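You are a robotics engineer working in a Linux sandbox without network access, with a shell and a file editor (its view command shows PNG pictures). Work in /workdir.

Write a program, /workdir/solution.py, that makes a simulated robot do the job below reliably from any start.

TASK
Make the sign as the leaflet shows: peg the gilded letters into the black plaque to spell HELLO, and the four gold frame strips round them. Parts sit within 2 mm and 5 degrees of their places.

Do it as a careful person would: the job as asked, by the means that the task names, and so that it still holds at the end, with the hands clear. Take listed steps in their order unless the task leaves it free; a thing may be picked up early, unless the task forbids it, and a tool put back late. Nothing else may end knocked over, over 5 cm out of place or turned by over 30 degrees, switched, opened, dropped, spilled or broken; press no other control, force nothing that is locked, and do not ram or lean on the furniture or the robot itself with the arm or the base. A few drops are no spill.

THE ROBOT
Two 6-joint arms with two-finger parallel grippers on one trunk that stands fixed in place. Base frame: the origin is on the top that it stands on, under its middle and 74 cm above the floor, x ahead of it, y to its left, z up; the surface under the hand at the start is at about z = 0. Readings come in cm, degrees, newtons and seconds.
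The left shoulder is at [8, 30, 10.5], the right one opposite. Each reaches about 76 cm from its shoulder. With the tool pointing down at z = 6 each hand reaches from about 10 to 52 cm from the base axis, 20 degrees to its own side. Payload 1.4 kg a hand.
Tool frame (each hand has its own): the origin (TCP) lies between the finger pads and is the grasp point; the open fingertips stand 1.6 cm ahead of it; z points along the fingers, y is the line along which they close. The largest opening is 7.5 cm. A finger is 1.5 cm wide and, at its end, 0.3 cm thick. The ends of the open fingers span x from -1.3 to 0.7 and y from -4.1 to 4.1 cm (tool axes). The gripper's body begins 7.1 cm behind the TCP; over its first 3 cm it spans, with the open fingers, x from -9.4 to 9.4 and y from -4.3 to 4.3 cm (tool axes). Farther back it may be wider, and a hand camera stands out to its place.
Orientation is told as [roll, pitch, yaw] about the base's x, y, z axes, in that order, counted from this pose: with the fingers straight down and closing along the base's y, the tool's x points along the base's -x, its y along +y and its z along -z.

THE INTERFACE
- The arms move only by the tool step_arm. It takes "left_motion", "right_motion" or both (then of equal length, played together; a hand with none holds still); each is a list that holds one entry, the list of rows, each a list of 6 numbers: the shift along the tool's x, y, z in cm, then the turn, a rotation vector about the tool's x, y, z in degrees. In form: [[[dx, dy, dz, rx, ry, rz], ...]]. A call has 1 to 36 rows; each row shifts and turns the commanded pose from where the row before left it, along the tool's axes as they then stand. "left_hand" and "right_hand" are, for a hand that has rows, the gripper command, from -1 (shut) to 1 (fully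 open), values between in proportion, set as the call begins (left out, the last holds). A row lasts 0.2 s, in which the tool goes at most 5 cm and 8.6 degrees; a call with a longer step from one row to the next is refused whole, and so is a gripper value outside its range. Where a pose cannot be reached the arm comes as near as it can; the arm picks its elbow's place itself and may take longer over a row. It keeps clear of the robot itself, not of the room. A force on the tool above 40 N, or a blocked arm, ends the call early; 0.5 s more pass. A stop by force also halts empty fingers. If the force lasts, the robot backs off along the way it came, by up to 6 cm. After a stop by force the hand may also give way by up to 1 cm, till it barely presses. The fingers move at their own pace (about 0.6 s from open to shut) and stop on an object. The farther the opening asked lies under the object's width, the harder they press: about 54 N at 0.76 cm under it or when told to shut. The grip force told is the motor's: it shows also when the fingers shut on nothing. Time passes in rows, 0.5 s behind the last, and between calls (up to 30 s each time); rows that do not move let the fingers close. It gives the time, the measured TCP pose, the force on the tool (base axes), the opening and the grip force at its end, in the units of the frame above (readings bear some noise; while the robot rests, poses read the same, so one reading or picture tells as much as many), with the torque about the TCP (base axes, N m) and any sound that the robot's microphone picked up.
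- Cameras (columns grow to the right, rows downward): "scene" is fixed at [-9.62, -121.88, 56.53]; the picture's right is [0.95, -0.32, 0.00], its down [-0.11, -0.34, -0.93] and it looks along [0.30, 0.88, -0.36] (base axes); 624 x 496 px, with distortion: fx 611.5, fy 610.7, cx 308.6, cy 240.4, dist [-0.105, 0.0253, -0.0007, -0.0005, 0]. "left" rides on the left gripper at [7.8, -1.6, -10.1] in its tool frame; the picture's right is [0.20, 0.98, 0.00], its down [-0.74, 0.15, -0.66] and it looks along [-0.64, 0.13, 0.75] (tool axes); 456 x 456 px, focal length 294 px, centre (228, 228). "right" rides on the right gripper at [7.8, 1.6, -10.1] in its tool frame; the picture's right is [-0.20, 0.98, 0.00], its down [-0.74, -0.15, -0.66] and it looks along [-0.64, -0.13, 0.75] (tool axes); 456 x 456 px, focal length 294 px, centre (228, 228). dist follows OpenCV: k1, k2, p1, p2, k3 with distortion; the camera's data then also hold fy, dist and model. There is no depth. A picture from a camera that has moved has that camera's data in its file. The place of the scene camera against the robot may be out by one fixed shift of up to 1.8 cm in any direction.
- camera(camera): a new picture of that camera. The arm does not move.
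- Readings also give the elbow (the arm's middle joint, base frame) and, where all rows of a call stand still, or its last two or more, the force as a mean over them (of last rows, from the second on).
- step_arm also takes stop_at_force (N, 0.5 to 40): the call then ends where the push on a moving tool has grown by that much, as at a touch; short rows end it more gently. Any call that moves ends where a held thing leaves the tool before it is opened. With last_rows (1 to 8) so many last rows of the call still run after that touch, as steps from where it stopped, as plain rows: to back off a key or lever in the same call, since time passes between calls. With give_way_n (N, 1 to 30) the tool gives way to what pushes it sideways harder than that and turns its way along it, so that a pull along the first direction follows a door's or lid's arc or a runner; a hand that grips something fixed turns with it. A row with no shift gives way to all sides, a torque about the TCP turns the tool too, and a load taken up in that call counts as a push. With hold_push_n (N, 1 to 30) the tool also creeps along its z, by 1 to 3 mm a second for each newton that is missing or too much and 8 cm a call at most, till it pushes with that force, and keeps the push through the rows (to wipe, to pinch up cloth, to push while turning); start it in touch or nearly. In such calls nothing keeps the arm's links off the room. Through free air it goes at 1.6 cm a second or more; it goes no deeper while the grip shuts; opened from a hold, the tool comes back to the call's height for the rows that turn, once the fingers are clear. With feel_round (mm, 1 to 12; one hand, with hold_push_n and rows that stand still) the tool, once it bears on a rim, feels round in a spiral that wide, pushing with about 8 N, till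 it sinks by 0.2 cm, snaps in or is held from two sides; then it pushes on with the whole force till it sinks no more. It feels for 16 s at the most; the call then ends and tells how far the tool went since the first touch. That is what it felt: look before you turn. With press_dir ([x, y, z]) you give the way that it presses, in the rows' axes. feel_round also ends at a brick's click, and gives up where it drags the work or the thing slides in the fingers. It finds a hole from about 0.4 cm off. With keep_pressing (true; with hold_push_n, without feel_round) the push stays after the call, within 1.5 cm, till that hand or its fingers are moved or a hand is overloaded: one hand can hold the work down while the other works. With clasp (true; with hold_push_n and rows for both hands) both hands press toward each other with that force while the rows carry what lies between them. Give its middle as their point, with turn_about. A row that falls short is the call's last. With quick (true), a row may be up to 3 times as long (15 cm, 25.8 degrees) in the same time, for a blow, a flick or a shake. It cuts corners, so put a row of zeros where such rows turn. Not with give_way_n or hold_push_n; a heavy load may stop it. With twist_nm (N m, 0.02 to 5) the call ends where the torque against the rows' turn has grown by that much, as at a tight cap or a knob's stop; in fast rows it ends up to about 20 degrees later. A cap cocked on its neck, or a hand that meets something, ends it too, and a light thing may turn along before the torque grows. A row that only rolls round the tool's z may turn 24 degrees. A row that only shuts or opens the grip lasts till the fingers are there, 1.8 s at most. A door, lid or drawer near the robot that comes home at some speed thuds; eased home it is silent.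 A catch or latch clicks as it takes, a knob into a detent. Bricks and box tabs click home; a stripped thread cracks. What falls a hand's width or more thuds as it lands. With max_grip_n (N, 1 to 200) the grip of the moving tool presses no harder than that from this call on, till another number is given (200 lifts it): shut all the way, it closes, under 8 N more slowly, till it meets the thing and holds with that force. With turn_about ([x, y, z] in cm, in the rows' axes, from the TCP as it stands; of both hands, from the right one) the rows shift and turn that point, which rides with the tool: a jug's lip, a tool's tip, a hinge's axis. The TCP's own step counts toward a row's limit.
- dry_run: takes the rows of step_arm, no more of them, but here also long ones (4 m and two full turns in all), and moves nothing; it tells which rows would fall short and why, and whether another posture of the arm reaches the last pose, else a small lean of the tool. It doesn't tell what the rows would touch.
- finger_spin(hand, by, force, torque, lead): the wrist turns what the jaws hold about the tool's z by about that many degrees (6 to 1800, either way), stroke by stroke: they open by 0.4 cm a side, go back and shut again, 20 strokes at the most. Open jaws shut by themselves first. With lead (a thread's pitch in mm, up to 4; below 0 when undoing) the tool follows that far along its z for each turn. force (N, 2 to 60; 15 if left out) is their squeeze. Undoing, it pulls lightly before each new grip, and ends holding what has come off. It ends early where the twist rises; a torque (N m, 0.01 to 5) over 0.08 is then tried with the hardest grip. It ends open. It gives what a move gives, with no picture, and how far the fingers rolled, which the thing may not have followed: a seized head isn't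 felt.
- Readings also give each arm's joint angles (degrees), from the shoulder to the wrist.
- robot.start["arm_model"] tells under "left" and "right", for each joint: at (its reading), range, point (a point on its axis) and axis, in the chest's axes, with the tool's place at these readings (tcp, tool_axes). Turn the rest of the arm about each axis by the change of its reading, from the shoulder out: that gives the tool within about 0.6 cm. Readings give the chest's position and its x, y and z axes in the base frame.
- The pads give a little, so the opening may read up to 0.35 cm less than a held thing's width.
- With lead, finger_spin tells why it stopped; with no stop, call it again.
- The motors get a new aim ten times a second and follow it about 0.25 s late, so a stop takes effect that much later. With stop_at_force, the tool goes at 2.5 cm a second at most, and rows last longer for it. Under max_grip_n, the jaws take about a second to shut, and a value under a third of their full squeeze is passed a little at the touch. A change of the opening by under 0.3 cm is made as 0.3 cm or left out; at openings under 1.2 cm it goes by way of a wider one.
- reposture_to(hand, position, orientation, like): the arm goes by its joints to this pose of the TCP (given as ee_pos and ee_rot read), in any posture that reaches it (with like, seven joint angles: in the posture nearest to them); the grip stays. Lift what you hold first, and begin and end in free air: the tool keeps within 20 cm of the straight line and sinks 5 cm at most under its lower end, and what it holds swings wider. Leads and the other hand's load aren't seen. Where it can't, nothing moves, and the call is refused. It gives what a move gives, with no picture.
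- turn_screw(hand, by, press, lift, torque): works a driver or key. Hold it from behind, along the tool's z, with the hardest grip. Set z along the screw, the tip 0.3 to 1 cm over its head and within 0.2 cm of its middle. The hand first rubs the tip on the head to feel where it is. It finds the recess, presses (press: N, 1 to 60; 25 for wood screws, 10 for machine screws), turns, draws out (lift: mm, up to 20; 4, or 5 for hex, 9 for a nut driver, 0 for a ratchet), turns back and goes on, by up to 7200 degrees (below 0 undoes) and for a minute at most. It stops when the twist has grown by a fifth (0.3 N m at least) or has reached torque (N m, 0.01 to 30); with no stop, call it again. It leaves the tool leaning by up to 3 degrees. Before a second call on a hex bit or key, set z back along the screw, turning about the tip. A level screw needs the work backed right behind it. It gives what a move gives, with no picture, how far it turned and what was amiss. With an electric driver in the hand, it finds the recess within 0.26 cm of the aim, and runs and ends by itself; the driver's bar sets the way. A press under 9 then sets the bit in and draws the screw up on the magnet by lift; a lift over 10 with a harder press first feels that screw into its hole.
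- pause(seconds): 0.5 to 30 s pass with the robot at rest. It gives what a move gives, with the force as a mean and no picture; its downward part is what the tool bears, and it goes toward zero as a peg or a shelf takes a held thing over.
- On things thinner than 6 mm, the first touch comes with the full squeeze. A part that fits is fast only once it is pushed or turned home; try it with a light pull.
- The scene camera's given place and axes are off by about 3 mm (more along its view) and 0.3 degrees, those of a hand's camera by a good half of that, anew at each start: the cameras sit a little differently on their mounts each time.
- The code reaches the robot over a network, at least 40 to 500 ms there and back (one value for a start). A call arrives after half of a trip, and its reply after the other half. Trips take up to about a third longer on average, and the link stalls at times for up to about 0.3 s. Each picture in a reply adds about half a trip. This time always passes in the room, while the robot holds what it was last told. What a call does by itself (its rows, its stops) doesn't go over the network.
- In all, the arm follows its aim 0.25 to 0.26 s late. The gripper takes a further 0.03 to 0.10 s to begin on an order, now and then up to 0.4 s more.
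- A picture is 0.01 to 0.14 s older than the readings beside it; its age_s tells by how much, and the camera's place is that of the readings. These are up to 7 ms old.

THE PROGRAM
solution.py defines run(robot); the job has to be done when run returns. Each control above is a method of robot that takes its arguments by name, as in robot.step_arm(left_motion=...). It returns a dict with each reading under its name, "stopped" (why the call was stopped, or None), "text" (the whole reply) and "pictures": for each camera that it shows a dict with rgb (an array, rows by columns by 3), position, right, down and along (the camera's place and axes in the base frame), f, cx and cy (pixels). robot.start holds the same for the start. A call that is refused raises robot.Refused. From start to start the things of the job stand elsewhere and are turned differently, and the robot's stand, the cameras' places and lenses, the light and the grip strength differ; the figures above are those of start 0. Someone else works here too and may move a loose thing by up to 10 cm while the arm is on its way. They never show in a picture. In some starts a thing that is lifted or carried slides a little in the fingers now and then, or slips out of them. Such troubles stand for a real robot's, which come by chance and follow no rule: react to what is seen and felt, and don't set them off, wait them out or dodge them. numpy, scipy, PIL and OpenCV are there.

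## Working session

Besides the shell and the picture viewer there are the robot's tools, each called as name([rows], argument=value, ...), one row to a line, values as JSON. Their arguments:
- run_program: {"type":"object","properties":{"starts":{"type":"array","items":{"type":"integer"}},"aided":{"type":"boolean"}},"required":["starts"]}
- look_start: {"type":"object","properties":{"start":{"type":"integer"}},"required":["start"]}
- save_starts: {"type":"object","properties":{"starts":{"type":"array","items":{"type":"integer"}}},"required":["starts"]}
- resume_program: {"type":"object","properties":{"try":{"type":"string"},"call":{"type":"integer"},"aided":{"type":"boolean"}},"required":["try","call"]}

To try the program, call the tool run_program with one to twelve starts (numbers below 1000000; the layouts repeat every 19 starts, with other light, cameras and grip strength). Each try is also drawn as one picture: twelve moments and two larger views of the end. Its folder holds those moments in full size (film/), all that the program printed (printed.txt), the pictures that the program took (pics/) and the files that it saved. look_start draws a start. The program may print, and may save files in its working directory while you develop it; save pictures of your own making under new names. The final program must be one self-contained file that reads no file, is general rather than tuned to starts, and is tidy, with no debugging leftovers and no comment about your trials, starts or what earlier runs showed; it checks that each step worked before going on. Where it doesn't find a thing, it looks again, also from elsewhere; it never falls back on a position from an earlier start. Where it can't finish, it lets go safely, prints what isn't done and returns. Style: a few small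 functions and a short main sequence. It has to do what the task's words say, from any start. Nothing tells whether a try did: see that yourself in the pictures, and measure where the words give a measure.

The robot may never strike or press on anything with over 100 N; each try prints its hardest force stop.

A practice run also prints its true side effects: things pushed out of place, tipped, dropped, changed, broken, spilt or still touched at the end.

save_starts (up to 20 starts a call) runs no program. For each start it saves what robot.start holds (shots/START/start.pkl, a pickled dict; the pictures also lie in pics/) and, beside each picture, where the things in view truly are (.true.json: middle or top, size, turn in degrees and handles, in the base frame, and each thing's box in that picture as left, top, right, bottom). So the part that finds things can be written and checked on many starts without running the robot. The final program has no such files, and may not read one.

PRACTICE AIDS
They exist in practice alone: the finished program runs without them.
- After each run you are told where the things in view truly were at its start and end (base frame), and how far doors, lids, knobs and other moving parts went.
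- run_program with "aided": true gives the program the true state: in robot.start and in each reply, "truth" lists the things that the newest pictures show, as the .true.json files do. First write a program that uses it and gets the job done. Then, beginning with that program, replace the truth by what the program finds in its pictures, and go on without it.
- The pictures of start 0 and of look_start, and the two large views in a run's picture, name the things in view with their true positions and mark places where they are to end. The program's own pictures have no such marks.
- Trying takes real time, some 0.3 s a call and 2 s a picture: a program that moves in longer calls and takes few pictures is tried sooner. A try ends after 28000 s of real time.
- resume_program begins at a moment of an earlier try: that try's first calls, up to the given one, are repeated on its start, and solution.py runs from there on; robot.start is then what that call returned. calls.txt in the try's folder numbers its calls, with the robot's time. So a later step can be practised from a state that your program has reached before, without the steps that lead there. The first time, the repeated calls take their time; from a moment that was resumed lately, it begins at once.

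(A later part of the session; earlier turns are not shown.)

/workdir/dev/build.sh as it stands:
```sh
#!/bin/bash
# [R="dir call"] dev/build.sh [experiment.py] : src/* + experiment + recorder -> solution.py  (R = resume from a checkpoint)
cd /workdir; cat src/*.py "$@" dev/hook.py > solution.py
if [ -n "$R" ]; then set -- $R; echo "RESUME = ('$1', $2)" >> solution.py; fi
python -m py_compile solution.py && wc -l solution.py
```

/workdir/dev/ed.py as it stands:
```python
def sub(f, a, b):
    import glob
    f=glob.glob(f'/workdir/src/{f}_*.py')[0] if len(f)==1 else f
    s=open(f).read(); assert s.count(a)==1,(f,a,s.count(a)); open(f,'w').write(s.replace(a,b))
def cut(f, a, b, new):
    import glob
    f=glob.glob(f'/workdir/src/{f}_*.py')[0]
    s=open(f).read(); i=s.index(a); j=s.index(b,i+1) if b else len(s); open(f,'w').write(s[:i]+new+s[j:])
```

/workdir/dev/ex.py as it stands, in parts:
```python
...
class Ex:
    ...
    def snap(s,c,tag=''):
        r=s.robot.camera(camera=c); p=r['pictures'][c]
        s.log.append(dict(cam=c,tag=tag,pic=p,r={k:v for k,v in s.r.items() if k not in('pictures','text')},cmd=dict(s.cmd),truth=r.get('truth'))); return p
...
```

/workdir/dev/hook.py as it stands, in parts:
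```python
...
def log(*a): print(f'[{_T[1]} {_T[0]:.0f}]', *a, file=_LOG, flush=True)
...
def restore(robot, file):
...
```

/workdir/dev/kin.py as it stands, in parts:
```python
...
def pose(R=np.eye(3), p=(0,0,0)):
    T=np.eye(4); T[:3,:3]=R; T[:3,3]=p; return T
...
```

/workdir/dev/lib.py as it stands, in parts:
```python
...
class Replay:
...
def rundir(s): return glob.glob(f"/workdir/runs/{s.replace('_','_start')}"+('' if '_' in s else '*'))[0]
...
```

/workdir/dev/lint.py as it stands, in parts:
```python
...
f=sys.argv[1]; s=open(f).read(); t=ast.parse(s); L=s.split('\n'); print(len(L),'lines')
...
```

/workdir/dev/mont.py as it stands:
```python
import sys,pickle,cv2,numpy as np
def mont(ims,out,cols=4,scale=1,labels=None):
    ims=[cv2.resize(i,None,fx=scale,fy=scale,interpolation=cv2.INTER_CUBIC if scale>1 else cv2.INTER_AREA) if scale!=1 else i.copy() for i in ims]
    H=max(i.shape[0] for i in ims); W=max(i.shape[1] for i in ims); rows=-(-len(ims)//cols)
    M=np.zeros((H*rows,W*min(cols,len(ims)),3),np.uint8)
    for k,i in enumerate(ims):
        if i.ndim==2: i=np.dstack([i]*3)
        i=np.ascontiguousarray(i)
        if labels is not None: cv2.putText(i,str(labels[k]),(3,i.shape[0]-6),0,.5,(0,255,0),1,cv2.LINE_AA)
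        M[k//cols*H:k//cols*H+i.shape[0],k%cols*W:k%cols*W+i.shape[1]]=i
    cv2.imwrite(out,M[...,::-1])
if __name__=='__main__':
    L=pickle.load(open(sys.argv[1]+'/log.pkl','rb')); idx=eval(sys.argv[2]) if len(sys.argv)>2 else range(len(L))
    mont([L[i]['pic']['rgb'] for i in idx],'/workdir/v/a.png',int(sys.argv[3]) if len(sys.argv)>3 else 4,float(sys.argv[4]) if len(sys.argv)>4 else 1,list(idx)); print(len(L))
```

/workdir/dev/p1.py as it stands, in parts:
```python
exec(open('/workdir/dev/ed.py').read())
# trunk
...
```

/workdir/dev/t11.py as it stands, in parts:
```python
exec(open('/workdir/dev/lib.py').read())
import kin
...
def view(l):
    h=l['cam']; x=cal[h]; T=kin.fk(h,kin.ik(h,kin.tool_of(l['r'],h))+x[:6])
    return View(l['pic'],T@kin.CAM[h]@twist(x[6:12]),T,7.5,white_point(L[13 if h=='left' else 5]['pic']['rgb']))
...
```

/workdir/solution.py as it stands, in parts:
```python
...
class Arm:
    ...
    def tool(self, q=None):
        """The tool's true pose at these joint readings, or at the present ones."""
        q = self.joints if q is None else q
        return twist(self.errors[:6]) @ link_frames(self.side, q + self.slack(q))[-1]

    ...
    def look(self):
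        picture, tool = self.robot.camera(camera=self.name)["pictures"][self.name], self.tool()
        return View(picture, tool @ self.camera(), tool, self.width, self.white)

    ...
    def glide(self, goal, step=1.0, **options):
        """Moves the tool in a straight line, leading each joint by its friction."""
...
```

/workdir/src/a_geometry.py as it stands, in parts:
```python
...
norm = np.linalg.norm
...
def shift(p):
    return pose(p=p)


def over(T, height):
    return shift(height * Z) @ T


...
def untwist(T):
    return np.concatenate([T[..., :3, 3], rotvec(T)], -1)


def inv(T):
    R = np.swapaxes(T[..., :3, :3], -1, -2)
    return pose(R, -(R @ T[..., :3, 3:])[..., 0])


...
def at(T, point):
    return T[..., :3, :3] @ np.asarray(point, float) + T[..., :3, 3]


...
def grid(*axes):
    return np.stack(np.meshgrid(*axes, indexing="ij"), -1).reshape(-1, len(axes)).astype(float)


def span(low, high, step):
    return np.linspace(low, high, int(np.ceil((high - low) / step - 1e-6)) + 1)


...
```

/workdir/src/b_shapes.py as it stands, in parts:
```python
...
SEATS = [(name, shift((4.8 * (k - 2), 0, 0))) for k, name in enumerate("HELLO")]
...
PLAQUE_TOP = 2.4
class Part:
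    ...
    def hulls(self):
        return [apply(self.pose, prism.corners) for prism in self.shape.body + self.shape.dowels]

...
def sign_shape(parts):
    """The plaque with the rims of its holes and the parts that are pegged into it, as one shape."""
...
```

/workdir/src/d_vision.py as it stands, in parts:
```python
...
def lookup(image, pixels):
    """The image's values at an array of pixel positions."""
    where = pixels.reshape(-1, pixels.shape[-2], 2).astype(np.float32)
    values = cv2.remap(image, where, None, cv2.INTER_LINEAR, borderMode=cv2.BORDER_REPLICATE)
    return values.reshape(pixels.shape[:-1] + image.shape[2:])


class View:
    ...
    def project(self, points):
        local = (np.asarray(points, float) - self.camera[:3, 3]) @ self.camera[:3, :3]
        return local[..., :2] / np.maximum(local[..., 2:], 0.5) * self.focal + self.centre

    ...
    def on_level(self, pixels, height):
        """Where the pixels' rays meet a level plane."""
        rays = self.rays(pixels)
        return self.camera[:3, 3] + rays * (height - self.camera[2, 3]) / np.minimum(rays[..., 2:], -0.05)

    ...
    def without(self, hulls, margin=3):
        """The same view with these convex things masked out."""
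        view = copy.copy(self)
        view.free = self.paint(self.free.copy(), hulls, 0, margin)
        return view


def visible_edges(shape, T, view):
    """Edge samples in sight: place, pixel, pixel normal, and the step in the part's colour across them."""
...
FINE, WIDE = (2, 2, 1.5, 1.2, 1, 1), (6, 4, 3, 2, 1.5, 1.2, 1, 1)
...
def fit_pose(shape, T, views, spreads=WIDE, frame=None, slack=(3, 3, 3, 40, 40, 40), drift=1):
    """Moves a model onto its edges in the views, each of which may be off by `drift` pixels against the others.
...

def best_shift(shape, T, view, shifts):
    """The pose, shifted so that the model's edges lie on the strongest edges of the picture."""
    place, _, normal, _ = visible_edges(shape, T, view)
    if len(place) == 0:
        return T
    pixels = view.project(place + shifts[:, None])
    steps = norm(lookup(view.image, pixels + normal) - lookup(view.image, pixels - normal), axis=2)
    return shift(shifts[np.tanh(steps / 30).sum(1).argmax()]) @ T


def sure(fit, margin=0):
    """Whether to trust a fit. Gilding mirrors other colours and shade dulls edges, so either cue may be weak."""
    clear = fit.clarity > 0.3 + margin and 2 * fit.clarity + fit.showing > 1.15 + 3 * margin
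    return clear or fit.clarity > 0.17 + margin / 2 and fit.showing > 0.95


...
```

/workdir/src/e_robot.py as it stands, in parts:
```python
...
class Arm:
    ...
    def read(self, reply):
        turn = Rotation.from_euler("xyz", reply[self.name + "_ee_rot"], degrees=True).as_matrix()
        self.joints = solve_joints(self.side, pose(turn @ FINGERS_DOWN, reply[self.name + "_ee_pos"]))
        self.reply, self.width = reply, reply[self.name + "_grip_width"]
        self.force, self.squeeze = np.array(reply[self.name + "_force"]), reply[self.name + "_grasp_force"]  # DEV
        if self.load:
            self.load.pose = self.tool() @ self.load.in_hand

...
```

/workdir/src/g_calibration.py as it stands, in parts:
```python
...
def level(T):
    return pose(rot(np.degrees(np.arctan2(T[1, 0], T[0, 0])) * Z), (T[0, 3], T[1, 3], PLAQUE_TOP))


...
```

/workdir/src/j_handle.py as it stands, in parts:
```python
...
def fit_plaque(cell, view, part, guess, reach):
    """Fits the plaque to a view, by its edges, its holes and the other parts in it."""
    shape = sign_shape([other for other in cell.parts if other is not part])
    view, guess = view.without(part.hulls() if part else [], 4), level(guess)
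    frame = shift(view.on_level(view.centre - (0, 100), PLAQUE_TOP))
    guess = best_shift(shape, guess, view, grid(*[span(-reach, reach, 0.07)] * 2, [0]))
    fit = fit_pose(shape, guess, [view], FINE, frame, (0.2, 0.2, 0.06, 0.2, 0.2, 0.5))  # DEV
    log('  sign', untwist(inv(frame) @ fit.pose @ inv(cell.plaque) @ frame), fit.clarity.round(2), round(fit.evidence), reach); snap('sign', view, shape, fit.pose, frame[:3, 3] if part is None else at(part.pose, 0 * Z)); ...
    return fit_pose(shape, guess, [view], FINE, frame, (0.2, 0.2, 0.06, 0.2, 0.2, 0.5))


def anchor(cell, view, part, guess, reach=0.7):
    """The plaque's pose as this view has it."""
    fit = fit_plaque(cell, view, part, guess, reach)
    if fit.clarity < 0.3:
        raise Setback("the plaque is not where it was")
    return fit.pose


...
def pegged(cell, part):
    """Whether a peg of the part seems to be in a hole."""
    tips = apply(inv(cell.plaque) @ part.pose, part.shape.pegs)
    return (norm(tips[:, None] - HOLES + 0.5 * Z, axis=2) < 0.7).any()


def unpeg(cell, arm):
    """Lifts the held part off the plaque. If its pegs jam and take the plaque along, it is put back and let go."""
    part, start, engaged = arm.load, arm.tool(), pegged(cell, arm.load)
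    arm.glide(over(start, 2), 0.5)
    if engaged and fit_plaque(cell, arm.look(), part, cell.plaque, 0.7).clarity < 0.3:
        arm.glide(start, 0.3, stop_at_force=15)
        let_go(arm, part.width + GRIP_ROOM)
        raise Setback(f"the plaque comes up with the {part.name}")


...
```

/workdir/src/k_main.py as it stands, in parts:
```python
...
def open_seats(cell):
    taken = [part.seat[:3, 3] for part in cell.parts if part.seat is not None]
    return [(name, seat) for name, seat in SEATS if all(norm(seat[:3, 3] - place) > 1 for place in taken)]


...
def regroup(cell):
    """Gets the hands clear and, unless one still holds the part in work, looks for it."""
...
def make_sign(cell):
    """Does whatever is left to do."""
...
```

View /workdir/v/a.png

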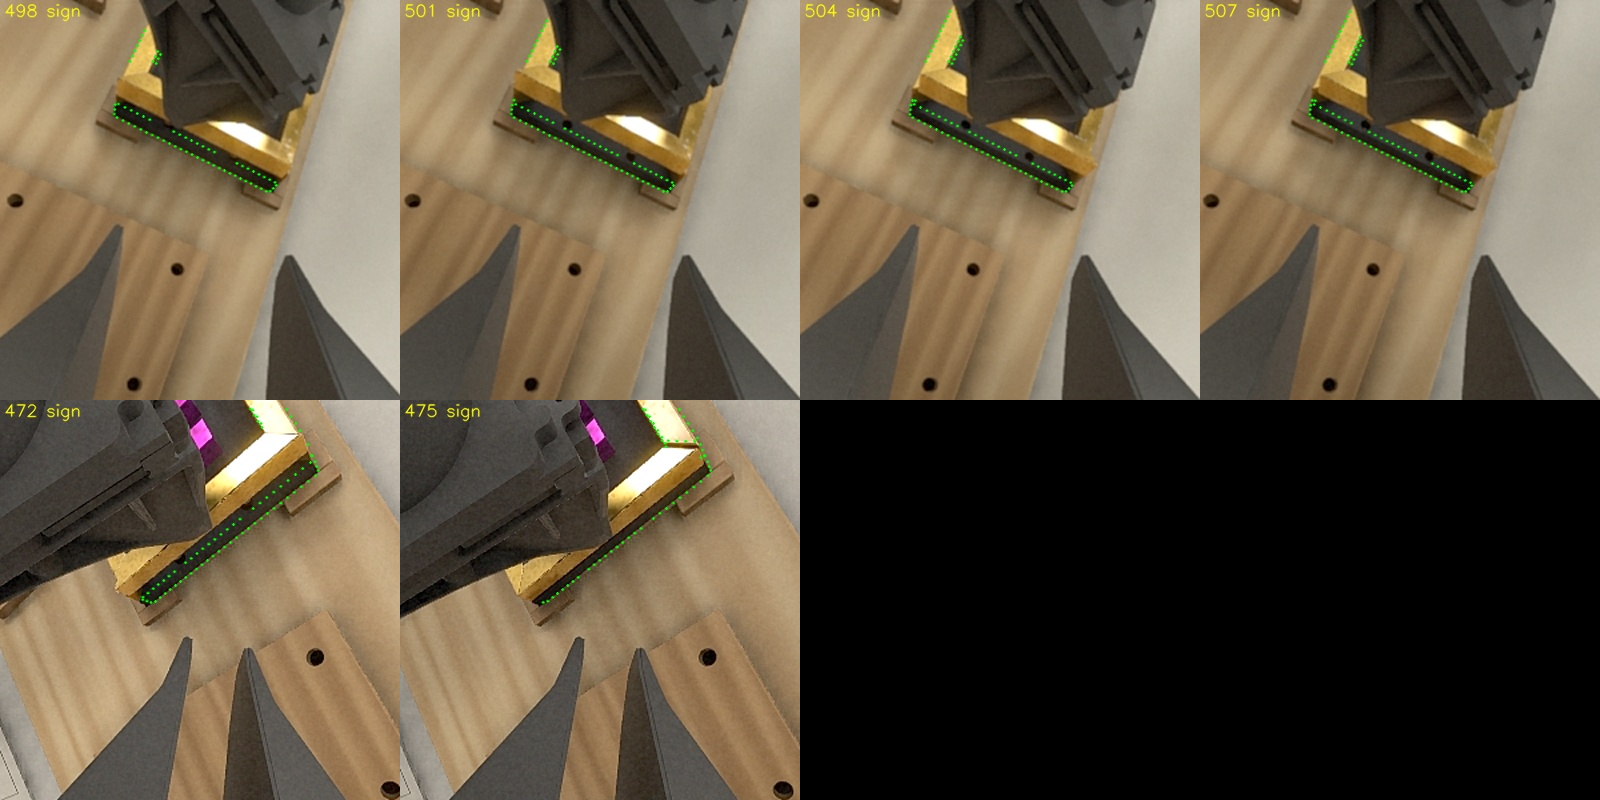

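```bash
cd /workdir && cp -r src src_ctx8 && cat > dev/p22.py <<'E'
exec(open('/workdir/dev/ed.py').read())
cut('d','def best_shift(','def sure(','''def best_shifts(shape, T, view, shifts):
    """The pose, shifted in the few unlike ways that best lay the model's edges on edges of the picture."""
    place, _, normal, _ = visible_edges(shape, T, view)
    if len(place) == 0:
        return [T]
    pixels = view.project(place + shifts[:, None])
    steps = norm(lookup(view.image, pixels + normal) - lookup(view.image, pixels - normal), axis=2)
    shifts, poses = shifts[np.argsort(-np.tanh(steps / 30).sum(1))], []
    while len(shifts) and len(poses) < 4:
        poses.append(shift(shifts[0]) @ T)
        shifts = shifts[norm(shifts - shifts[0], axis=1) > 0.3]
    return poses


''')
cut('j','    guess = best_shift(','def anchor(','''    starts = best_shifts(shape, guess, view, grid(*[span(-reach, reach, 0.07)] * 2, [0]))
    fits = [fit_pose(shape, T, [view], FINE, frame, (0.2, 0.2, 0.06, 0.2, 0.2, 0.5)) for T in starts]
    fit = max(fits, key=lambda fit: fit.clarity + 0.04 * (fit is fits[0]))  # DEV
    log('  sign', untwist(inv(frame) @ fit.pose @ inv(cell.plaque) @ frame), fit.clarity.round(2), round(fit.evidence), reach, [float(f.clarity.round(2)) for f in fits], '' if fit is fits[0] else f'OTHER {untwist(inv(frame) @ fits[0].pose @ inv(cell.plaque) @ frame)}'); snap('sign', view, shape, fit.pose, frame[:3, 3] if part is None else at(part.pose, 0 * Z))  # DEV
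    return max(fits, key=lambda fit: fit.clarity + 0.04 * (fit is fits[0]))


''')
E
python dev/p22.py && grep -n 'best_shift' src/*.py && sed -n '/^def fit_plaque/,/^def anchored/p' src/j_handle.py | cut -c1-150 && sed -n '/^def span/,/^def /p' src/a_geometry.py
cat > dev/x_stop.py <<'E'


_install = install
def install(cell, name, seat):
    _install(cell, name, seat)
    if len(open_seats(cell)) <= 7: raise RuntimeError('enough')
E
R="026_start76 178" dev/build.sh dev/x_stop.py
```

```text
src/d_vision.py:165:def best_shifts(shape, T, view, shifts):
src/j_handle.py:144:    starts = best_shifts(shape, guess, view, grid(*[span(-reach, reach, 0.07)] * 2, [0]))
def fit_plaque(cell, view, part, guess, reach):
    """Fits the plaque to a view, by its edges, its holes and the other parts in it."""
    shape = sign_shape([other for other in cell.parts if other is not part])
    view, guess = view.without(part.hulls() if part else [], 4), level(guess)
    frame = shift(view.on_level(view.centre - (0, 100), PLAQUE_TOP))
    starts = best_shifts(shape, guess, view, grid(*[span(-reach, reach, 0.07)] * 2, [0]))
    fits = [fit_pose(shape, T, [view], FINE, frame, (0.2, 0.2, 0.06, 0.2, 0.2, 0.5)) for T in starts]
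    fit = max(fits, key=lambda fit: fit.clarity + 0.04 * (fit is fits[0]))  # DEV
    log('  sign', untwist(inv(frame) @ fit.pose @ inv(cell.plaque) @ frame), fit.clarity.round(2), round(fit.evidence), reach, [float(f.clarity.round(
    return max(fits, key=lambda fit: fit.clarity + 0.04 * (fit is fits[0]))


def anchor(cell, view, part, guess, reach=0.7):
    """The plaque's pose as this view has it."""
    fit = fit_plaque(cell, view, part, guess, reach)
    if fit.clarity < 0.3:
        raise Setback("the plaque is not where it was")
    return fit.pose


def anchored(cell, view, part=None):
def span(low, high, step):
    return np.linspace(low, high, int(np.ceil((high - low) / step - 1e-6)) + 1)


def box_distance(points, low, high):
1958 solution.py
```

resume_program(try="026_start76", call=178)

```text
start 76: the program ran to its end; ended at 656 s after 117 calls; force stops 0; side effects: none; picture: runs/027_start76/film.png
truly, at the start (base frame, cm): gilded letter middle [26.0, -36.7, 2.2], turned 0.0 degrees; gilded letter middle [19.7, 13.6, 1.2], turned 35.0 degrees; gilded letter middle [17.7, 28.0, 1.1], turned -165.0 degrees; gilded letter middle [47.0, 34.0, 0.8], turned 21.0 degrees; gilded letter middle [38.5, 15.5, 2.4], turned -23.0 degrees; long frame strip middle [40.7, -5.0, 2.4], turned -90.0 degrees; long frame strip middle [45.3, -7.5, 2.4], turned -83.0 degrees; short frame strip middle [40.6, -44.7, 1.1], turned 166.0 degrees; short frame strip middle [37.0, -29.4, 2.3], turned -147.0 degrees; black sign plaque middle [30.1, -5.0, 1.8], turned -90.0 degrees; sign leaflet middle [62.3, -9.8, 13.3], turned -87.0 degrees; sign project board middle [35.7, -5.0, 1.1], turned -90.0 degrees; thread spool middle [65.7, 62.0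, 2.2], turned 90.0 degrees
truly, at the end (base frame, cm): gilded letter middle [30.1, 4.6, 2.7], turned 90.0 degrees; gilded letter middle [30.1, -0.2, 2.7], turned -90.0 degrees; gilded letter middle [47.0, 34.0, 0.8], turned 21.0 degrees; gilded letter middle [38.5, 15.5, 2.4], turned -23.0 degrees; long frame strip middle [40.7, -5.0, 2.4], turned -90.0 degrees; long frame strip middle [45.3, -7.5, 2.4], turned -83.0 degrees; short frame strip middle [40.6, -44.7, 1.1], turned 166.0 degrees; short frame strip middle [36.9, -29.4, 2.3], turned -147.0 degrees; black sign plaque middle [30.1, -5.0, 1.8], turned -90.0 degrees; sign project board middle [35.7, -5.0, 1.1], turned -90.0 degrees; sign leaflet middle [62.3, -9.8, 13.3], turned -87.0 degrees
215 Setback: the H is not home
Traceback (most recent call last):
  File "solution.py", line 1954, in run
    try: _run(robot)
         ~~~~^^^^^^^
  File "solution.py", line 1878, in run
    make_sign(cell)
    ~~~~~~~~~^^^^^^
  File "solution.py", line 1858, in make_sign
    install(cell, *open_seats(cell)[0])
    ~~~~~~~^^^^^^^^^^^^^^^^^^^^^^^^^^^^
  File "solution.py", line 1892, in install
    if len(open_seats(cell)) <= 7: raise RuntimeError('enough')
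                                   ^^^^^^^^^^^^^^^^^^^^^^^^^^^^
RuntimeError: enough
```

```bash
cd /workdir && cut -c1-230 runs/027_start76/log.txt | head -90; ls runs/027_start76
```

```text
[178 0] == checkpoint H
[178 0] == checkpoint peg
[181 424]   sign [-0.55 -0.28  0.11 -0.17  0.14 -0.13] 0.44 142 0.7 [0.44, 0.39, 0.42, 0.35] 
[181 424]   in hand [-0.   -0.    0.    0.02  0.13 -0.06] 0.65 0.98
[183 427]   sign [-0.2  -0.01 -0.28 -0.19 -0.04  0.2 ] 0.69 139 0.7 [0.44, 0.43, 0.69, 0.37] OTHER [-0.28  0.1  -0.13  0.    0.24  0.2 ]
[183 427]   in hand [-0.   -0.   -0.01  0.09 -0.22  0.01] 0.63 0.99
[183 427] line up [ 0.33 -0.35  0.37  0.3  -0.37  0.37] [0.4 0.3 1.8]
[185 429]   sign [-0.11 -0.08 -0.3  -0.21 -0.01  0.13] 0.69 139 0.7 [0.43, 0.38, 0.69, 0.45] OTHER [-0.66 -0.23  0.09 -0.12 -0.13  0.09]
[185 429]   in hand [-0.   -0.    0.    0.08  0.14  0.01] 0.62 0.99
[185 429] line up [ 0.04 -0.19  0.31  0.03 -0.21  0.3 ] [-0.4 -0.3  1.7]
[187 432]   sign [-0.63 -0.24  0.1  -0.15 -0.08  0.02] 0.43 118 0.7 [0.43, 0.37, 0.41, 0.31] 
[187 432]   in hand [-0.01  0.    0.01  0.09  0.04 -0.06] 0.61 0.99
[187 432] line up [-0.09  0.42 -0.36 -0.09  0.42 -0.34] [-1.2 -1.2  0.7]
[189 434]   sign [-0.22  0.   -0.27 -0.17  0.02  0.26] 0.68 136 0.7 [0.44, 0.44, 0.68, 0.37] OTHER [-0.78 -0.16  0.11 -0.11 -0.13  0.21]
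[189 434]   in hand [ 0.   -0.    0.    0.06  0.15  0.04] 0.63 0.99
[189 434] line up [ 0.23 -0.31  0.12  0.22 -0.32  0.15] [2.2 1.5 1.3]
[190 436]   stopped: stopped in row 5 (right hand): the force on the tool changed by as much as was asked; the commanded pose now lies on the row's line, as far along as the tool got
[190 436]   at [ 0.33 -0.26  0.75  0.31 -0.28  0.78] [-0.2 -2.2 -0.3]
[191 453]   felt: ['the right tool went since the first touch: [0.07, -0.02, -0.01]']
[191 453]   at [ 0.35 -0.14  0.69  0.32 -0.16  0.64] [-1.7 -3.4  6.7]
[192 470]   felt: ['the right tool went since the first touch: [0.07, -0.03, -0.01]']
[192 470]   at [ 0.43 -0.03  0.73  0.4  -0.05  0.65] [1.2 2.3 8. ]
[194 472]   sign [-0.06 -0.03 -0.2  -0.15 -0.06  0.08] 0.69 147 0.7 [0.69, 0.43, 0.46, 0.36] 
[195 472]   sign [-0.06 -0.03 -0.2  -0.15 -0.06  0.09] 0.69 147 0.7 [0.69, 0.43, 0.69, 0.3] 
[195 472]   in hand [-0.   -0.   -0.01  0.07  1.27 -0.09] 0.61 0.99
[197 475]   sign [-0.18  0.   -0.3  -0.19 -0.04  0.21] 0.7 145 0.7 [0.43, 0.37, 0.43, 0.7] OTHER [-0.74 -0.17  0.09 -0.12 -0.05  0.2 ]
[197 475]   in hand [ 0.01  0.   -0.02  0.03  0.41  0.07] 0.6 0.99
[197 475] line up [0.18 0.26 0.16 0.17 0.25 0.18] [1.6 0.  1. ]
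[199 477]   sign [-0.78 -0.19  0.12 -0.11 -0.07  0.21] 0.42 119 0.7 [0.42, 0.45, 0.3, 0.37] 
[199 477]   in hand [-0.01  0.   -0.    0.04 -0.12 -0.08] 0.62 0.99
[199 477] line up [ 0.07  0.69 -0.44  0.06  0.68 -0.44] [0.9 1.1 1.1]
[201 480]   sign [-0.17 -0.01 -0.27 -0.24 -0.01  0.22] 0.7 138 0.7 [0.42, 0.63, 0.7, 0.36] OTHER [-0.77 -0.18  0.13 -0.15 -0.11  0.24]
[201 480]   in hand [ 0.   -0.    0.01  0.03 -0.05  0.08] 0.63 0.99
[201 480] line up [-0.07 -0.13  0.39 -0.08 -0.13  0.35] [ 0.7 -1.4  1.8]
[203 482]   sign [-0.68 -0.26  0.13 -0.13 -0.07 -0.05] 0.41 114 0.7 [0.41, 0.35, 0.3, 0.3] 
[203 482]   in hand [-0.    0.   -0.    0.03 -0.1  -0.04] 0.63 0.99
[203 482] line up [-0.12  0.33 -0.25 -0.1   0.34 -0.24] [-0.5  0.3  1.1]
[204 484]   stopped: stopped in row 5 (right hand): the force on the tool changed by as much as was asked; the commanded pose now lies on the row's line, as far along as the tool got
[204 484]   at [-0.1   0.23  0.37 -0.08  0.25  0.38] [-1.3 -2.9  0.2]
[205 502]   felt: ['the right tool went since the first touch: [0.03, 0.0, 0.01]']
[205 502]   at [-0.01  0.39  0.33  0.01  0.4   0.25] [-2.9 -2.2  8.7]
[206 503]   stopped: stopped in row 5 (right hand): the force on the tool changed by as much as was asked; the commanded pose now lies on the row's line, as far along as the tool got
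[206 503]   pushed [-0.11  0.4   0.4  -0.09  0.41  0.27] [-1.2 -2.4  2.1]
[211 508]   sign [-0.17  0.02 -0.15 -0.11 -0.04  0.22] 0.72 152 0.7 [0.72, 0.69, 0.36, 0.48] 
[213 512]   sign [ 0.03 -0.33 -0.15 -0.15  0.01 -0.4 ] 0.59 53 0.7 [0.59, 0.5, 0.28, 0.27] 
[213 512] seated H [0.43 0.37] 0.32 0.93; [0.83 0.83] 0.44 0.95; [0.79 0.84] 0.67 0.99; flip 1.6
[215 515]   sign [-0.13 -0.02 -0.17 -0.07 -0.03  0.1 ] 0.77 85 0.7 [0.77, 0.56, 0.53, 0.31] 
[215 515] seated H [0.41 0.35] 0.25 0.92; [0.81 0.8 ] 0.44 0.96; [0.78 0.81] 0.66 0.99; flip 1.7
[215 515] SETBACK the H is not home 
[231 546] inspect H [ 29.56   5.25   3.19  -0.04   0.71 -88.25] 60 [('H', 47), ('E', 44)] 0.66 1.0
[231 546] == checkpoint H
[231 546] chosen H left -195.2 [   0.     -0.28    1.74 -119.27  119.27   15.7 ] 3.6 part [ 29.56   5.25   3.19  -0.04   0.71 -88.25]
[236 558] sight [ 0.05  0.    0.08  0.12 -0.37  0.17] 0.74 1.0
[238 560] sight [ 0.04  0.09 -0.04 -0.16  0.24  0.14] 0.72 1.0
[241 564] gripped 3.6 3.51 54.0 [ 0.02 -0.06  0.07 -0.17 -0.14  0.23] [-1.6  1.5 -0.8]
[243 566]   sign [ 0.12  0.01  0.09 -0.18 -0.18  0.02] 0.7 134 0.7 [0.7, 0.56, 0.25, 0.64] 
[246 569]   in hand [-0.1   0.04 -0.07  0.13 -0.38  0.03] 0.63 0.98
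[246 569] == checkpoint peg
[249 572]   sign [ 0.06  0.06  0.02 -0.09 -0.06  0.02] 0.73 135 0.7 [0.73, 0.3, 0.26, 0.73] 
[249 572]   in hand [ 0.01 -0.   -0.02  0.05  0.04 -0.08] 0.65 0.99
[251 575]   sign [ 0.07  0.05  0.02 -0.12 -0.09  0.05] 0.67 125 0.7 [0.67, 0.29, 0.25, 0.26] 
[251 575]   in hand [-0.    0.    0.    0.02  0.13 -0.08] 0.57 0.99
[251 575] line up [-0.09  0.01  0.02 -0.09  0.01  0.05] [ 0.5 -0.5  0.9]
[253 577]   sign [ 0.09  0.04  0.   -0.16 -0.05  0.06] 0.7 126 0.7 [0.7, 0.31, 0.38, 0.7] 
[253 577]   in hand [ 0.   -0.   -0.    0.04  0.02 -0.  ] 0.59 0.99
[253 577] line up [0.04 0.03 0.05 0.05 0.03 0.07] [-0.6  0.5  2.1]
[254 579]   stopped: stopped in row 6 (left hand): the force on the tool changed by as much as was asked; the commanded pose now lies on the row's line, as far along as the tool got
[254 579]   at [-0.02 -0.06  0.09 -0.02 -0.06  0.11] [ 0.7 -0.2  3.1]
[255 582]   stopped: stopped in row 6 (left hand): the force on the tool changed by as much as was asked; the commanded pose now lies on the row's line, as far along as the tool got
[255 582]   pushed [ 0.04 -0.1   0.09  0.03 -0.11  0.1 ] [-3.4  3.7  1.4]
[260 586]   sign [-0.02 -0.07  0.08 -0.17 -0.12 -0.21] 0.72 146 0.7 [0.72, 0.29, 0.72, 0.31] 
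[262 590]   sign [ 0.    0.04 -0.04 -0.01  0.1   0.05] 0.77 152 0.7 [0.77, 0.58, 0.51, 0.49] 
[262 590] seated H [-0.01 -0.01] 0.63 0.92; [ 0. -0.] 0.64 0.92; [0.58 0.48] 0.31 0.88; flip 2.3
[262 590] == checkpoint E
[262 590] chosen E left 4.7 [  0.     0.     1.78   0.   180.     0.  ] 5 part [ 19.33  14.12   0.93  14.1  -14.14  37.53]
[267 599] sight [-0.01  0.06 -0.09 -0.7   2.24  0.9 ] 0.61 0.95
[269 600] sight [ 0.03  0.08  0.01 -0.35  0.87  0.58] 0.64 0.95
[271 604] gripped 5 4.88 54.2 [ 0.11 -0.04  0.09 -0.01  0.25  0.16] [-1.   3.   3.4]
[274 607]   in hand [-0.07  0.04 -0.07  0.12 -0.06 -0.05] 0.64 0.94
[274 607] == checkpoint peg
[277 615]   sign [ 0.03 -0.03 -0.03 -0.06 -0.21 -0.16] 0.65 99 0.7 [0.65, 0.29, 0.42, 0.25] 
[277 615]   in hand [ 0.03 -0.01 -0.05  0.03 -0.15  0.15] 0.45 0.97
[279 617]   sign [ 0.08 -0.01 -0.05 -0.1  -0.22  0.  ] 0.64 90 0.7 [0.64, 0.27, 0.33, 0.29] 
[279 617]   in hand [-0.01  0.    0.   -0.06 -0.2  -0.08] 0.43 0.98
[279 617] line up [0.07 0.05 0.18 0.08 0.05 0.18] [-0.6  1.9  2.6]
[281 620]   sign [ 0.05 -0.05 -0.07 -0.04 -0.21 -0.05] 0.64 91 0.7 [0.64, 0.28, 0.26, 0.28] 
[281 620]   in hand [-0.01 -0.    0.01 -0.13 -0.08 -0.11] 0.41 0.98
[281 620] line up [-0.14 -0.1  -0.09 -0.14 -0.1  -0.09] [-1.3  1.7  0.8]
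[283 622]   sign [ 0.07  0.01 -0.06 -0.04 -0.2   0.03] 0.64 91 0.7 [0.64, 0.31, 0.3, 0.27] 
[283 622]   in hand [ 0.01 -0.   -0.01 -0.11  0.15 -0.04] 0.42 0.98
calls.txt
cp_178.pkl
cp_231.pkl
cp_246.pkl
cp_262.pkl
cp_274.pkl
film
film.png
log.txt
pics
printed.txt
rec.pkl
snap
solution.py
```

```bash
cd /workdir && cat > dev/t72.py <<'E'
exec(open('/workdir/dev/lib.py').read())
def log(*a): pass
cases=[]
_fp=fit_plaque
def fit_plaque(cell,view,part,guess,reach):
    shape = sign_shape([other for other in cell.parts if other is not part])
    v=view.without(part.hulls() if part else [], 4)
    cases.append((tag,rb.k+first,shape,v,level(guess),reach,cell.plaque))
    return _fp(cell,view,part,guess,reach)
for tag,first,src in (('027_76',178,'026_76'),('024_63',594,'023_63'),('025_68',586,'023_68')):
    rb=Replay(rundir(tag)); cell=restore(rb,f'{rundir(src)}/cp_{first}.pkl')
    while True:
        try:
            if cell.setbacks: regroup(cell)
            make_sign(cell); break
        except Setback as e: print(tag,rb.k+first,e); cell.setbacks[len(SEATS) - len(open_seats(cell))] += 1
        except Diverged as e: print(tag,'diverged',rb.k+first); break
print(len(cases))
def run(shape,view,guess,reach,levels,count):
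    frame = shift(view.on_level(view.centre - (0, 100), PLAQUE_TOP))
    sh=grid(*[span(-reach, reach, 0.07)] * 2, [0])
    starts=[T for z in levels for T in best_shifts(shape,over(guess,z*reach),view,sh)[:count]]
    return frame,[fit_pose(shape, T, [view], FINE, frame, (0.2, 0.2, 0.06, 0.2, 0.2, 0.5)) for T in starts]
for tag,k,shape,view,guess,reach,P in cases:
    t=time.time(); frame,fits=run(shape,view,guess,reach,(0,-.35,.35),1)
    print(tag,k,reach,*[f'{untwist(inv(frame)@f.pose@inv(P)@frame)[:3]} {f.clarity:.2f}' for f in fits],round(time.time()-t,2))
E
python dev/t72.py
```

```text
027_76 215 the H is not home
027_76 diverged 296
025_68 diverged 617
56
027_76 181 0.7 [-0.55 -0.28  0.11] 0.44 [-0.07 -0.13 -0.31] 0.73 [-0.6   0.26  0.17] 0.36 0.06
027_76 183 0.7 [-0.28  0.1  -0.13] 0.44 [-0.18 -0.   -0.3 ] 0.71 [-0.82 -0.22  0.23] 0.42 0.07
027_76 185 0.7 [-0.66 -0.23  0.09] 0.43 [-0.1  -0.07 -0.32] 0.71 [-0.73 -0.28  0.21] 0.42 0.06
027_76 187 0.7 [-0.63 -0.24  0.1 ] 0.43 [-0.06 -0.07 -0.31] 0.69 [-0.69 -0.28  0.22] 0.40 0.06
027_76 189 0.7 [-0.78 -0.16  0.11] 0.44 [-0.2   0.01 -0.29] 0.70 [-0.86  0.44  0.22] 0.34 0.06
027_76 194 0.7 [-0.06 -0.03 -0.2 ] 0.69 [-0.05 -0.02 -0.22] 0.70 [-0.63 -0.23  0.25] 0.41 0.07
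027_76 195 0.7 [-0.06 -0.03 -0.2 ] 0.69 [-0.05 -0.02 -0.22] 0.70 [-0.63 -0.24  0.26] 0.42 0.07
027_76 197 0.7 [-0.74 -0.17  0.09] 0.43 [-0.17  0.01 -0.32] 0.72 [-0.8  -0.21  0.19] 0.40 0.06
027_76 199 0.7 [-0.78 -0.19  0.12] 0.42 [-0.17 -0.01 -0.28] 0.69 [-0.84 -0.24  0.22] 0.41 0.06
027_76 201 0.7 [-0.77 -0.18  0.13] 0.42 [-0.16 -0.   -0.29] 0.72 [-0.83 -0.22  0.23] 0.40 0.06
027_76 203 0.7 [-0.68 -0.26  0.13] 0.41 [-0.04 -0.07 -0.3 ] 0.69 [-0.73 -0.29  0.22] 0.40 0.06
027_76 211 0.7 [-0.17  0.02 -0.15] 0.72 [-0.15  0.02 -0.17] 0.74 [-0.8  -0.16  0.34] 0.46 0.07
027_76 213 0.7 [ 0.03 -0.33 -0.15] 0.59 [ 0.08 -0.12 -0.36] 0.80 [-0.11 -0.75  0.26] 0.49 0.05
027_76 215 0.7 [-0.13 -0.02 -0.17] 0.77 [-0.12 -0.01 -0.19] 0.78 [-0.41 -0.31  0.13] 0.53 0.06
027_76 243 0.7 [0.12 0.01 0.09] 0.70 [ 0.23  0.05 -0.  ] 0.50 [0.11 0.   0.11] 0.69 0.06
027_76 249 0.7 [0.06 0.06 0.02] 0.73 [0.07 0.06 0.01] 0.73 [0.05 0.05 0.04] 0.73 0.05
027_76 251 0.7 [0.07 0.05 0.02] 0.67 [ 0.27  0.13 -0.12] 0.45 [-0.39 -0.15  0.31] 0.40 0.05
027_76 253 0.7 [0.09 0.04 0.  ] 0.70 [ 0.28  0.13 -0.15] 0.47 [-0.39 -0.19  0.33] 0.41 0.06
027_76 260 0.7 [-0.02 -0.07  0.08] 0.72 [ 0.04 -0.06  0.03] 0.56 [-0.03 -0.08  0.1 ] 0.71 0.06
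027_76 262 0.7 [ 0.    0.04 -0.04] 0.77 [ 0.    0.02 -0.07] 0.77 [-0.02  0.37  0.1 ] 0.57 0.09
027_76 277 0.7 [ 0.03 -0.03 -0.03] 0.65 [ 0.03 -0.04 -0.04] 0.66 [ 0.03 -0.03 -0.01] 0.65 0.1
027_76 279 0.7 [ 0.08 -0.01 -0.05] 0.64 [ 0.08 -0.01 -0.06] 0.64 [ 0.08 -0.01 -0.04] 0.64 0.09
027_76 281 0.7 [ 0.05 -0.05 -0.07] 0.64 [ 0.05 -0.06 -0.08] 0.64 [ 0.05 -0.05 -0.06] 0.62 0.09
027_76 283 0.7 [ 0.07  0.01 -0.06] 0.64 [ 0.07  0.01 -0.07] 0.64 [ 0.06  0.02 -0.05] 0.63 0.09
027_76 285 0.7 [ 0.1   0.01 -0.05] 0.63 [ 0.11  0.   -0.06] 0.63 [ 0.1   0.01 -0.03] 0.63 0.09
027_76 293 0.7 [ 0.01 -0.01 -0.01] 0.74 [ 0.01 -0.01 -0.03] 0.74 [ 0.01 -0.    0.01] 0.74 0.1
027_76 295 0.7 [ 0.07 -0.05  0.05] 0.70 [ 0.08 -0.04  0.04] 0.68 [ 0.06 -0.06  0.06] 0.69 0.11
024_63 598 0.3 [-0.13 -0.04  0.02] 0.55 [-0.13 -0.04  0.01] 0.55 [-0.13 -0.04  0.03] 0.55 0.32
024_63 599 0.7 [-0.09 -0.08 -0.12] 0.57 [-0.05 -0.07 -0.17] 0.57 [-0.13 -0.09 -0.05] 0.57 0.32
024_63 600 0 [-0.15 -0.01 -0.  ] 0.53 [-0.15 -0.01 -0.  ] 0.53 [-0.15 -0.01 -0.  ] 0.53 0.31
024_63 600 0.35 [-0.15 -0.01 -0.  ] 0.53 [-0.15 -0.01 -0.01] 0.54 [-0.15 -0.01  0.  ] 0.53 0.32
024_63 602 0.7 [-0.13  0.02 -0.08] 0.54 [-0.09  0.03 -0.14] 0.54 [-0.17  0.01 -0.03] 0.55 0.32
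024_63 603 0 [-0.2  -0.06  0.05] 0.51 [-0.2  -0.06  0.05] 0.51 [-0.2  -0.06  0.05] 0.51 0.3
024_63 603 0.35 [-0.2  -0.06  0.05] 0.51 [-0.18 -0.07  0.03] 0.51 [-0.23 -0.04  0.09] 0.50 0.32
024_63 605 0.7 [-0.15 -0.01 -0.09] 0.54 [-0.11 -0.   -0.14] 0.53 [-0.18 -0.01 -0.04] 0.55 0.32
024_63 606 0 [-0.18 -0.06  0.04] 0.49 [-0.18 -0.06  0.04] 0.49 [-0.18 -0.06  0.04] 0.49 0.3
024_63 606 0.35 [-0.18 -0.06  0.04] 0.49 [-0.16 -0.06  0.02] 0.49 [-0.2  -0.05  0.06] 0.49 0.31
024_63 613 0.7 [-0.11  0.01 -0.12] 0.61 [-0.07  0.03 -0.18] 0.61 [-0.15 -0.   -0.05] 0.61 0.34
024_63 615 0.7 [-0.1  -0.07  0.03] 0.61 [-0.1  -0.04 -0.  ] 0.61 [-0.1  -0.1   0.06] 0.61 0.41
024_63 617 0.7 [-0.07 -0.04 -0.1 ] 0.61 [-0.06 -0.04 -0.12] 0.61 [-0.08 -0.04 -0.08] 0.61 0.55
024_63 619 0.7 [-0.   -0.02 -0.03] 0.60 [ 0.03  0.   -0.07] 0.60 [-0.03 -0.04 -0.  ] 0.60 0.59
024_63 621 0.7 [-0.14 -0.1  -0.2 ] 0.59 [-0.14 -0.09 -0.21] 0.59 [-0.14 -0.1  -0.2 ] 0.59 0.6
025_68 597 0.7 [ 0.07 -0.05 -0.04] 0.76 [ 0.08 -0.04 -0.07] 0.75 [ 0.06 -0.05 -0.  ] 0.76 0.33
025_68 604 0.3 [-0.06  0.02  0.02] 0.67 [-0.06  0.02  0.01] 0.68 [-0.06  0.02  0.03] 0.67 0.34
025_68 605 0.7 [ 0.07 -0.04 -0.05] 0.71 [ 0.08 -0.04 -0.08] 0.71 [ 0.06 -0.05 -0.01] 0.70 0.33
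025_68 606 0 [-0.09  0.06 -0.02] 0.68 [-0.09  0.06 -0.02] 0.68 [-0.09  0.06 -0.02] 0.68 0.32
025_68 606 0.35 [-0.09  0.06 -0.02] 0.68 [-0.09  0.06 -0.03] 0.68 [-0.09  0.06 -0.01] 0.68 0.33
025_68 608 0.7 [ 0.08 -0.02 -0.1 ] 0.68 [ 0.1  -0.01 -0.16] 0.68 [ 0.06 -0.02 -0.06] 0.68 0.32
025_68 609 0 [-0.08  0.04  0.01] 0.68 [-0.08  0.04  0.01] 0.68 [-0.08  0.04  0.01] 0.68 0.31
025_68 609 0.35 [-0.08  0.04  0.01] 0.68 [-0.09  0.04 -0.01] 0.67 [-0.09  0.04  0.02] 0.67 0.33
025_68 611 0.7 [ 0.09 -0.03 -0.1 ] 0.71 [ 0.1  -0.02 -0.14] 0.70 [ 0.08 -0.04 -0.06] 0.70 0.32
025_68 612 0 [-0.07  0.03  0.02] 0.66 [-0.07  0.03  0.02] 0.66 [-0.07  0.03  0.02] 0.66 0.31
025_68 612 0.35 [-0.07  0.03  0.02] 0.66 [-0.07  0.03 -0.  ] 0.66 [-0.07  0.03  0.04] 0.66 0.32
025_68 614 0.7 [ 0.01 -0.02 -0.09] 0.69 [ 0.02 -0.01 -0.13] 0.68 [-0.23 -0.09  0.22] 0.48 0.31
025_68 615 0 [-0.09  0.03  0.02] 0.67 [-0.09  0.03  0.02] 0.67 [-0.09  0.03  0.02] 0.67 0.31
025_68 615 0.35 [-0.09  0.03  0.02] 0.67 [-0.1   0.03  0.  ] 0.67 [-0.09  0.03  0.04] 0.67 0.32
```

```bash
cd /workdir && cp src_ctx8/d_vision.py src/d_vision.py && cp src_ctx8/j_handle.py src/j_handle.py && cat > dev/p22.py <<'E'
exec(open('/workdir/dev/ed.py').read())
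cut('j','    guess = best_shift(','def anchor(','''    shifts, heights = grid(*[span(-reach, reach, 0.07)] * 2, [0]), span(-0.55 * reach, 0.55 * reach, 0.2)
    starts = [best_shift(shape, over(guess, height), view, shifts) for height in heights]
    fits = [fit_pose(shape, T, [view], FINE, frame, (0.2, 0.2, 0.06, 0.2, 0.2, 0.5)) for T in starts]
    fit = fits[np.argmax([fit.clarity for fit in fits] - 0.15 * np.abs(heights))]  # DEV
    log('  sign', untwist(inv(frame) @ fit.pose @ inv(cell.plaque) @ frame), fit.clarity.round(2), round(fit.evidence), reach, [float(f.clarity.round(2)) for f in fits], '' if fit is fits[len(fits) // 2] else f'OTHER {untwist(inv(frame) @ fits[len(fits) // 2].pose @ inv(cell.plaque) @ frame)[:3]}'); snap('sign', view, shape, fit.pose, frame[:3, 3] if part is None else at(part.pose, 0 * Z))  # DEV
    return fits[np.argmax([fit.clarity for fit in fits] - 0.15 * np.abs(heights))]


''')
sub('j','''    part, start, engaged = arm.load, arm.tool(), pegged(cell, arm.load)
    arm.glide(over(start, 2), 0.5)
    if engaged and fit_plaque(cell, arm.look(), part, cell.plaque, 0.7).clarity < 0.3:
''','''    part, start = arm.load, arm.tool()
    before = fit_plaque(cell, arm.look(), part, cell.plaque, 0.7)
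    arm.glide(over(start, 2), 0.5)
    if fit_plaque(cell, arm.look(), part, cell.plaque, 0.7).clarity < 0.7 * before.clarity:
''')
E
python dev/p22.py && grep -n 'other.read\|best_shift' src/*.py | cut -c1-160 && dev/final.sh /tmp/f.py && dev/build.sh && tail -2 solution.py
```

```text
src/d_vision.py:165:def best_shift(shape, T, view, shifts):
src/j_handle.py:145:    starts = [best_shift(shape, over(guess, height), view, shifts) for height in heights]
src/j_handle.py:185:        other.read(max(arm.reply, other.reply, key=lambda reply: reply["t"]))
1864 lines
unused globals ['run']
unused attrs set()
1949 solution.py
        log(traceback.format_exc()); print(traceback.format_exc()[-700:])
    log('cpu', round(time.process_time() - t))
```

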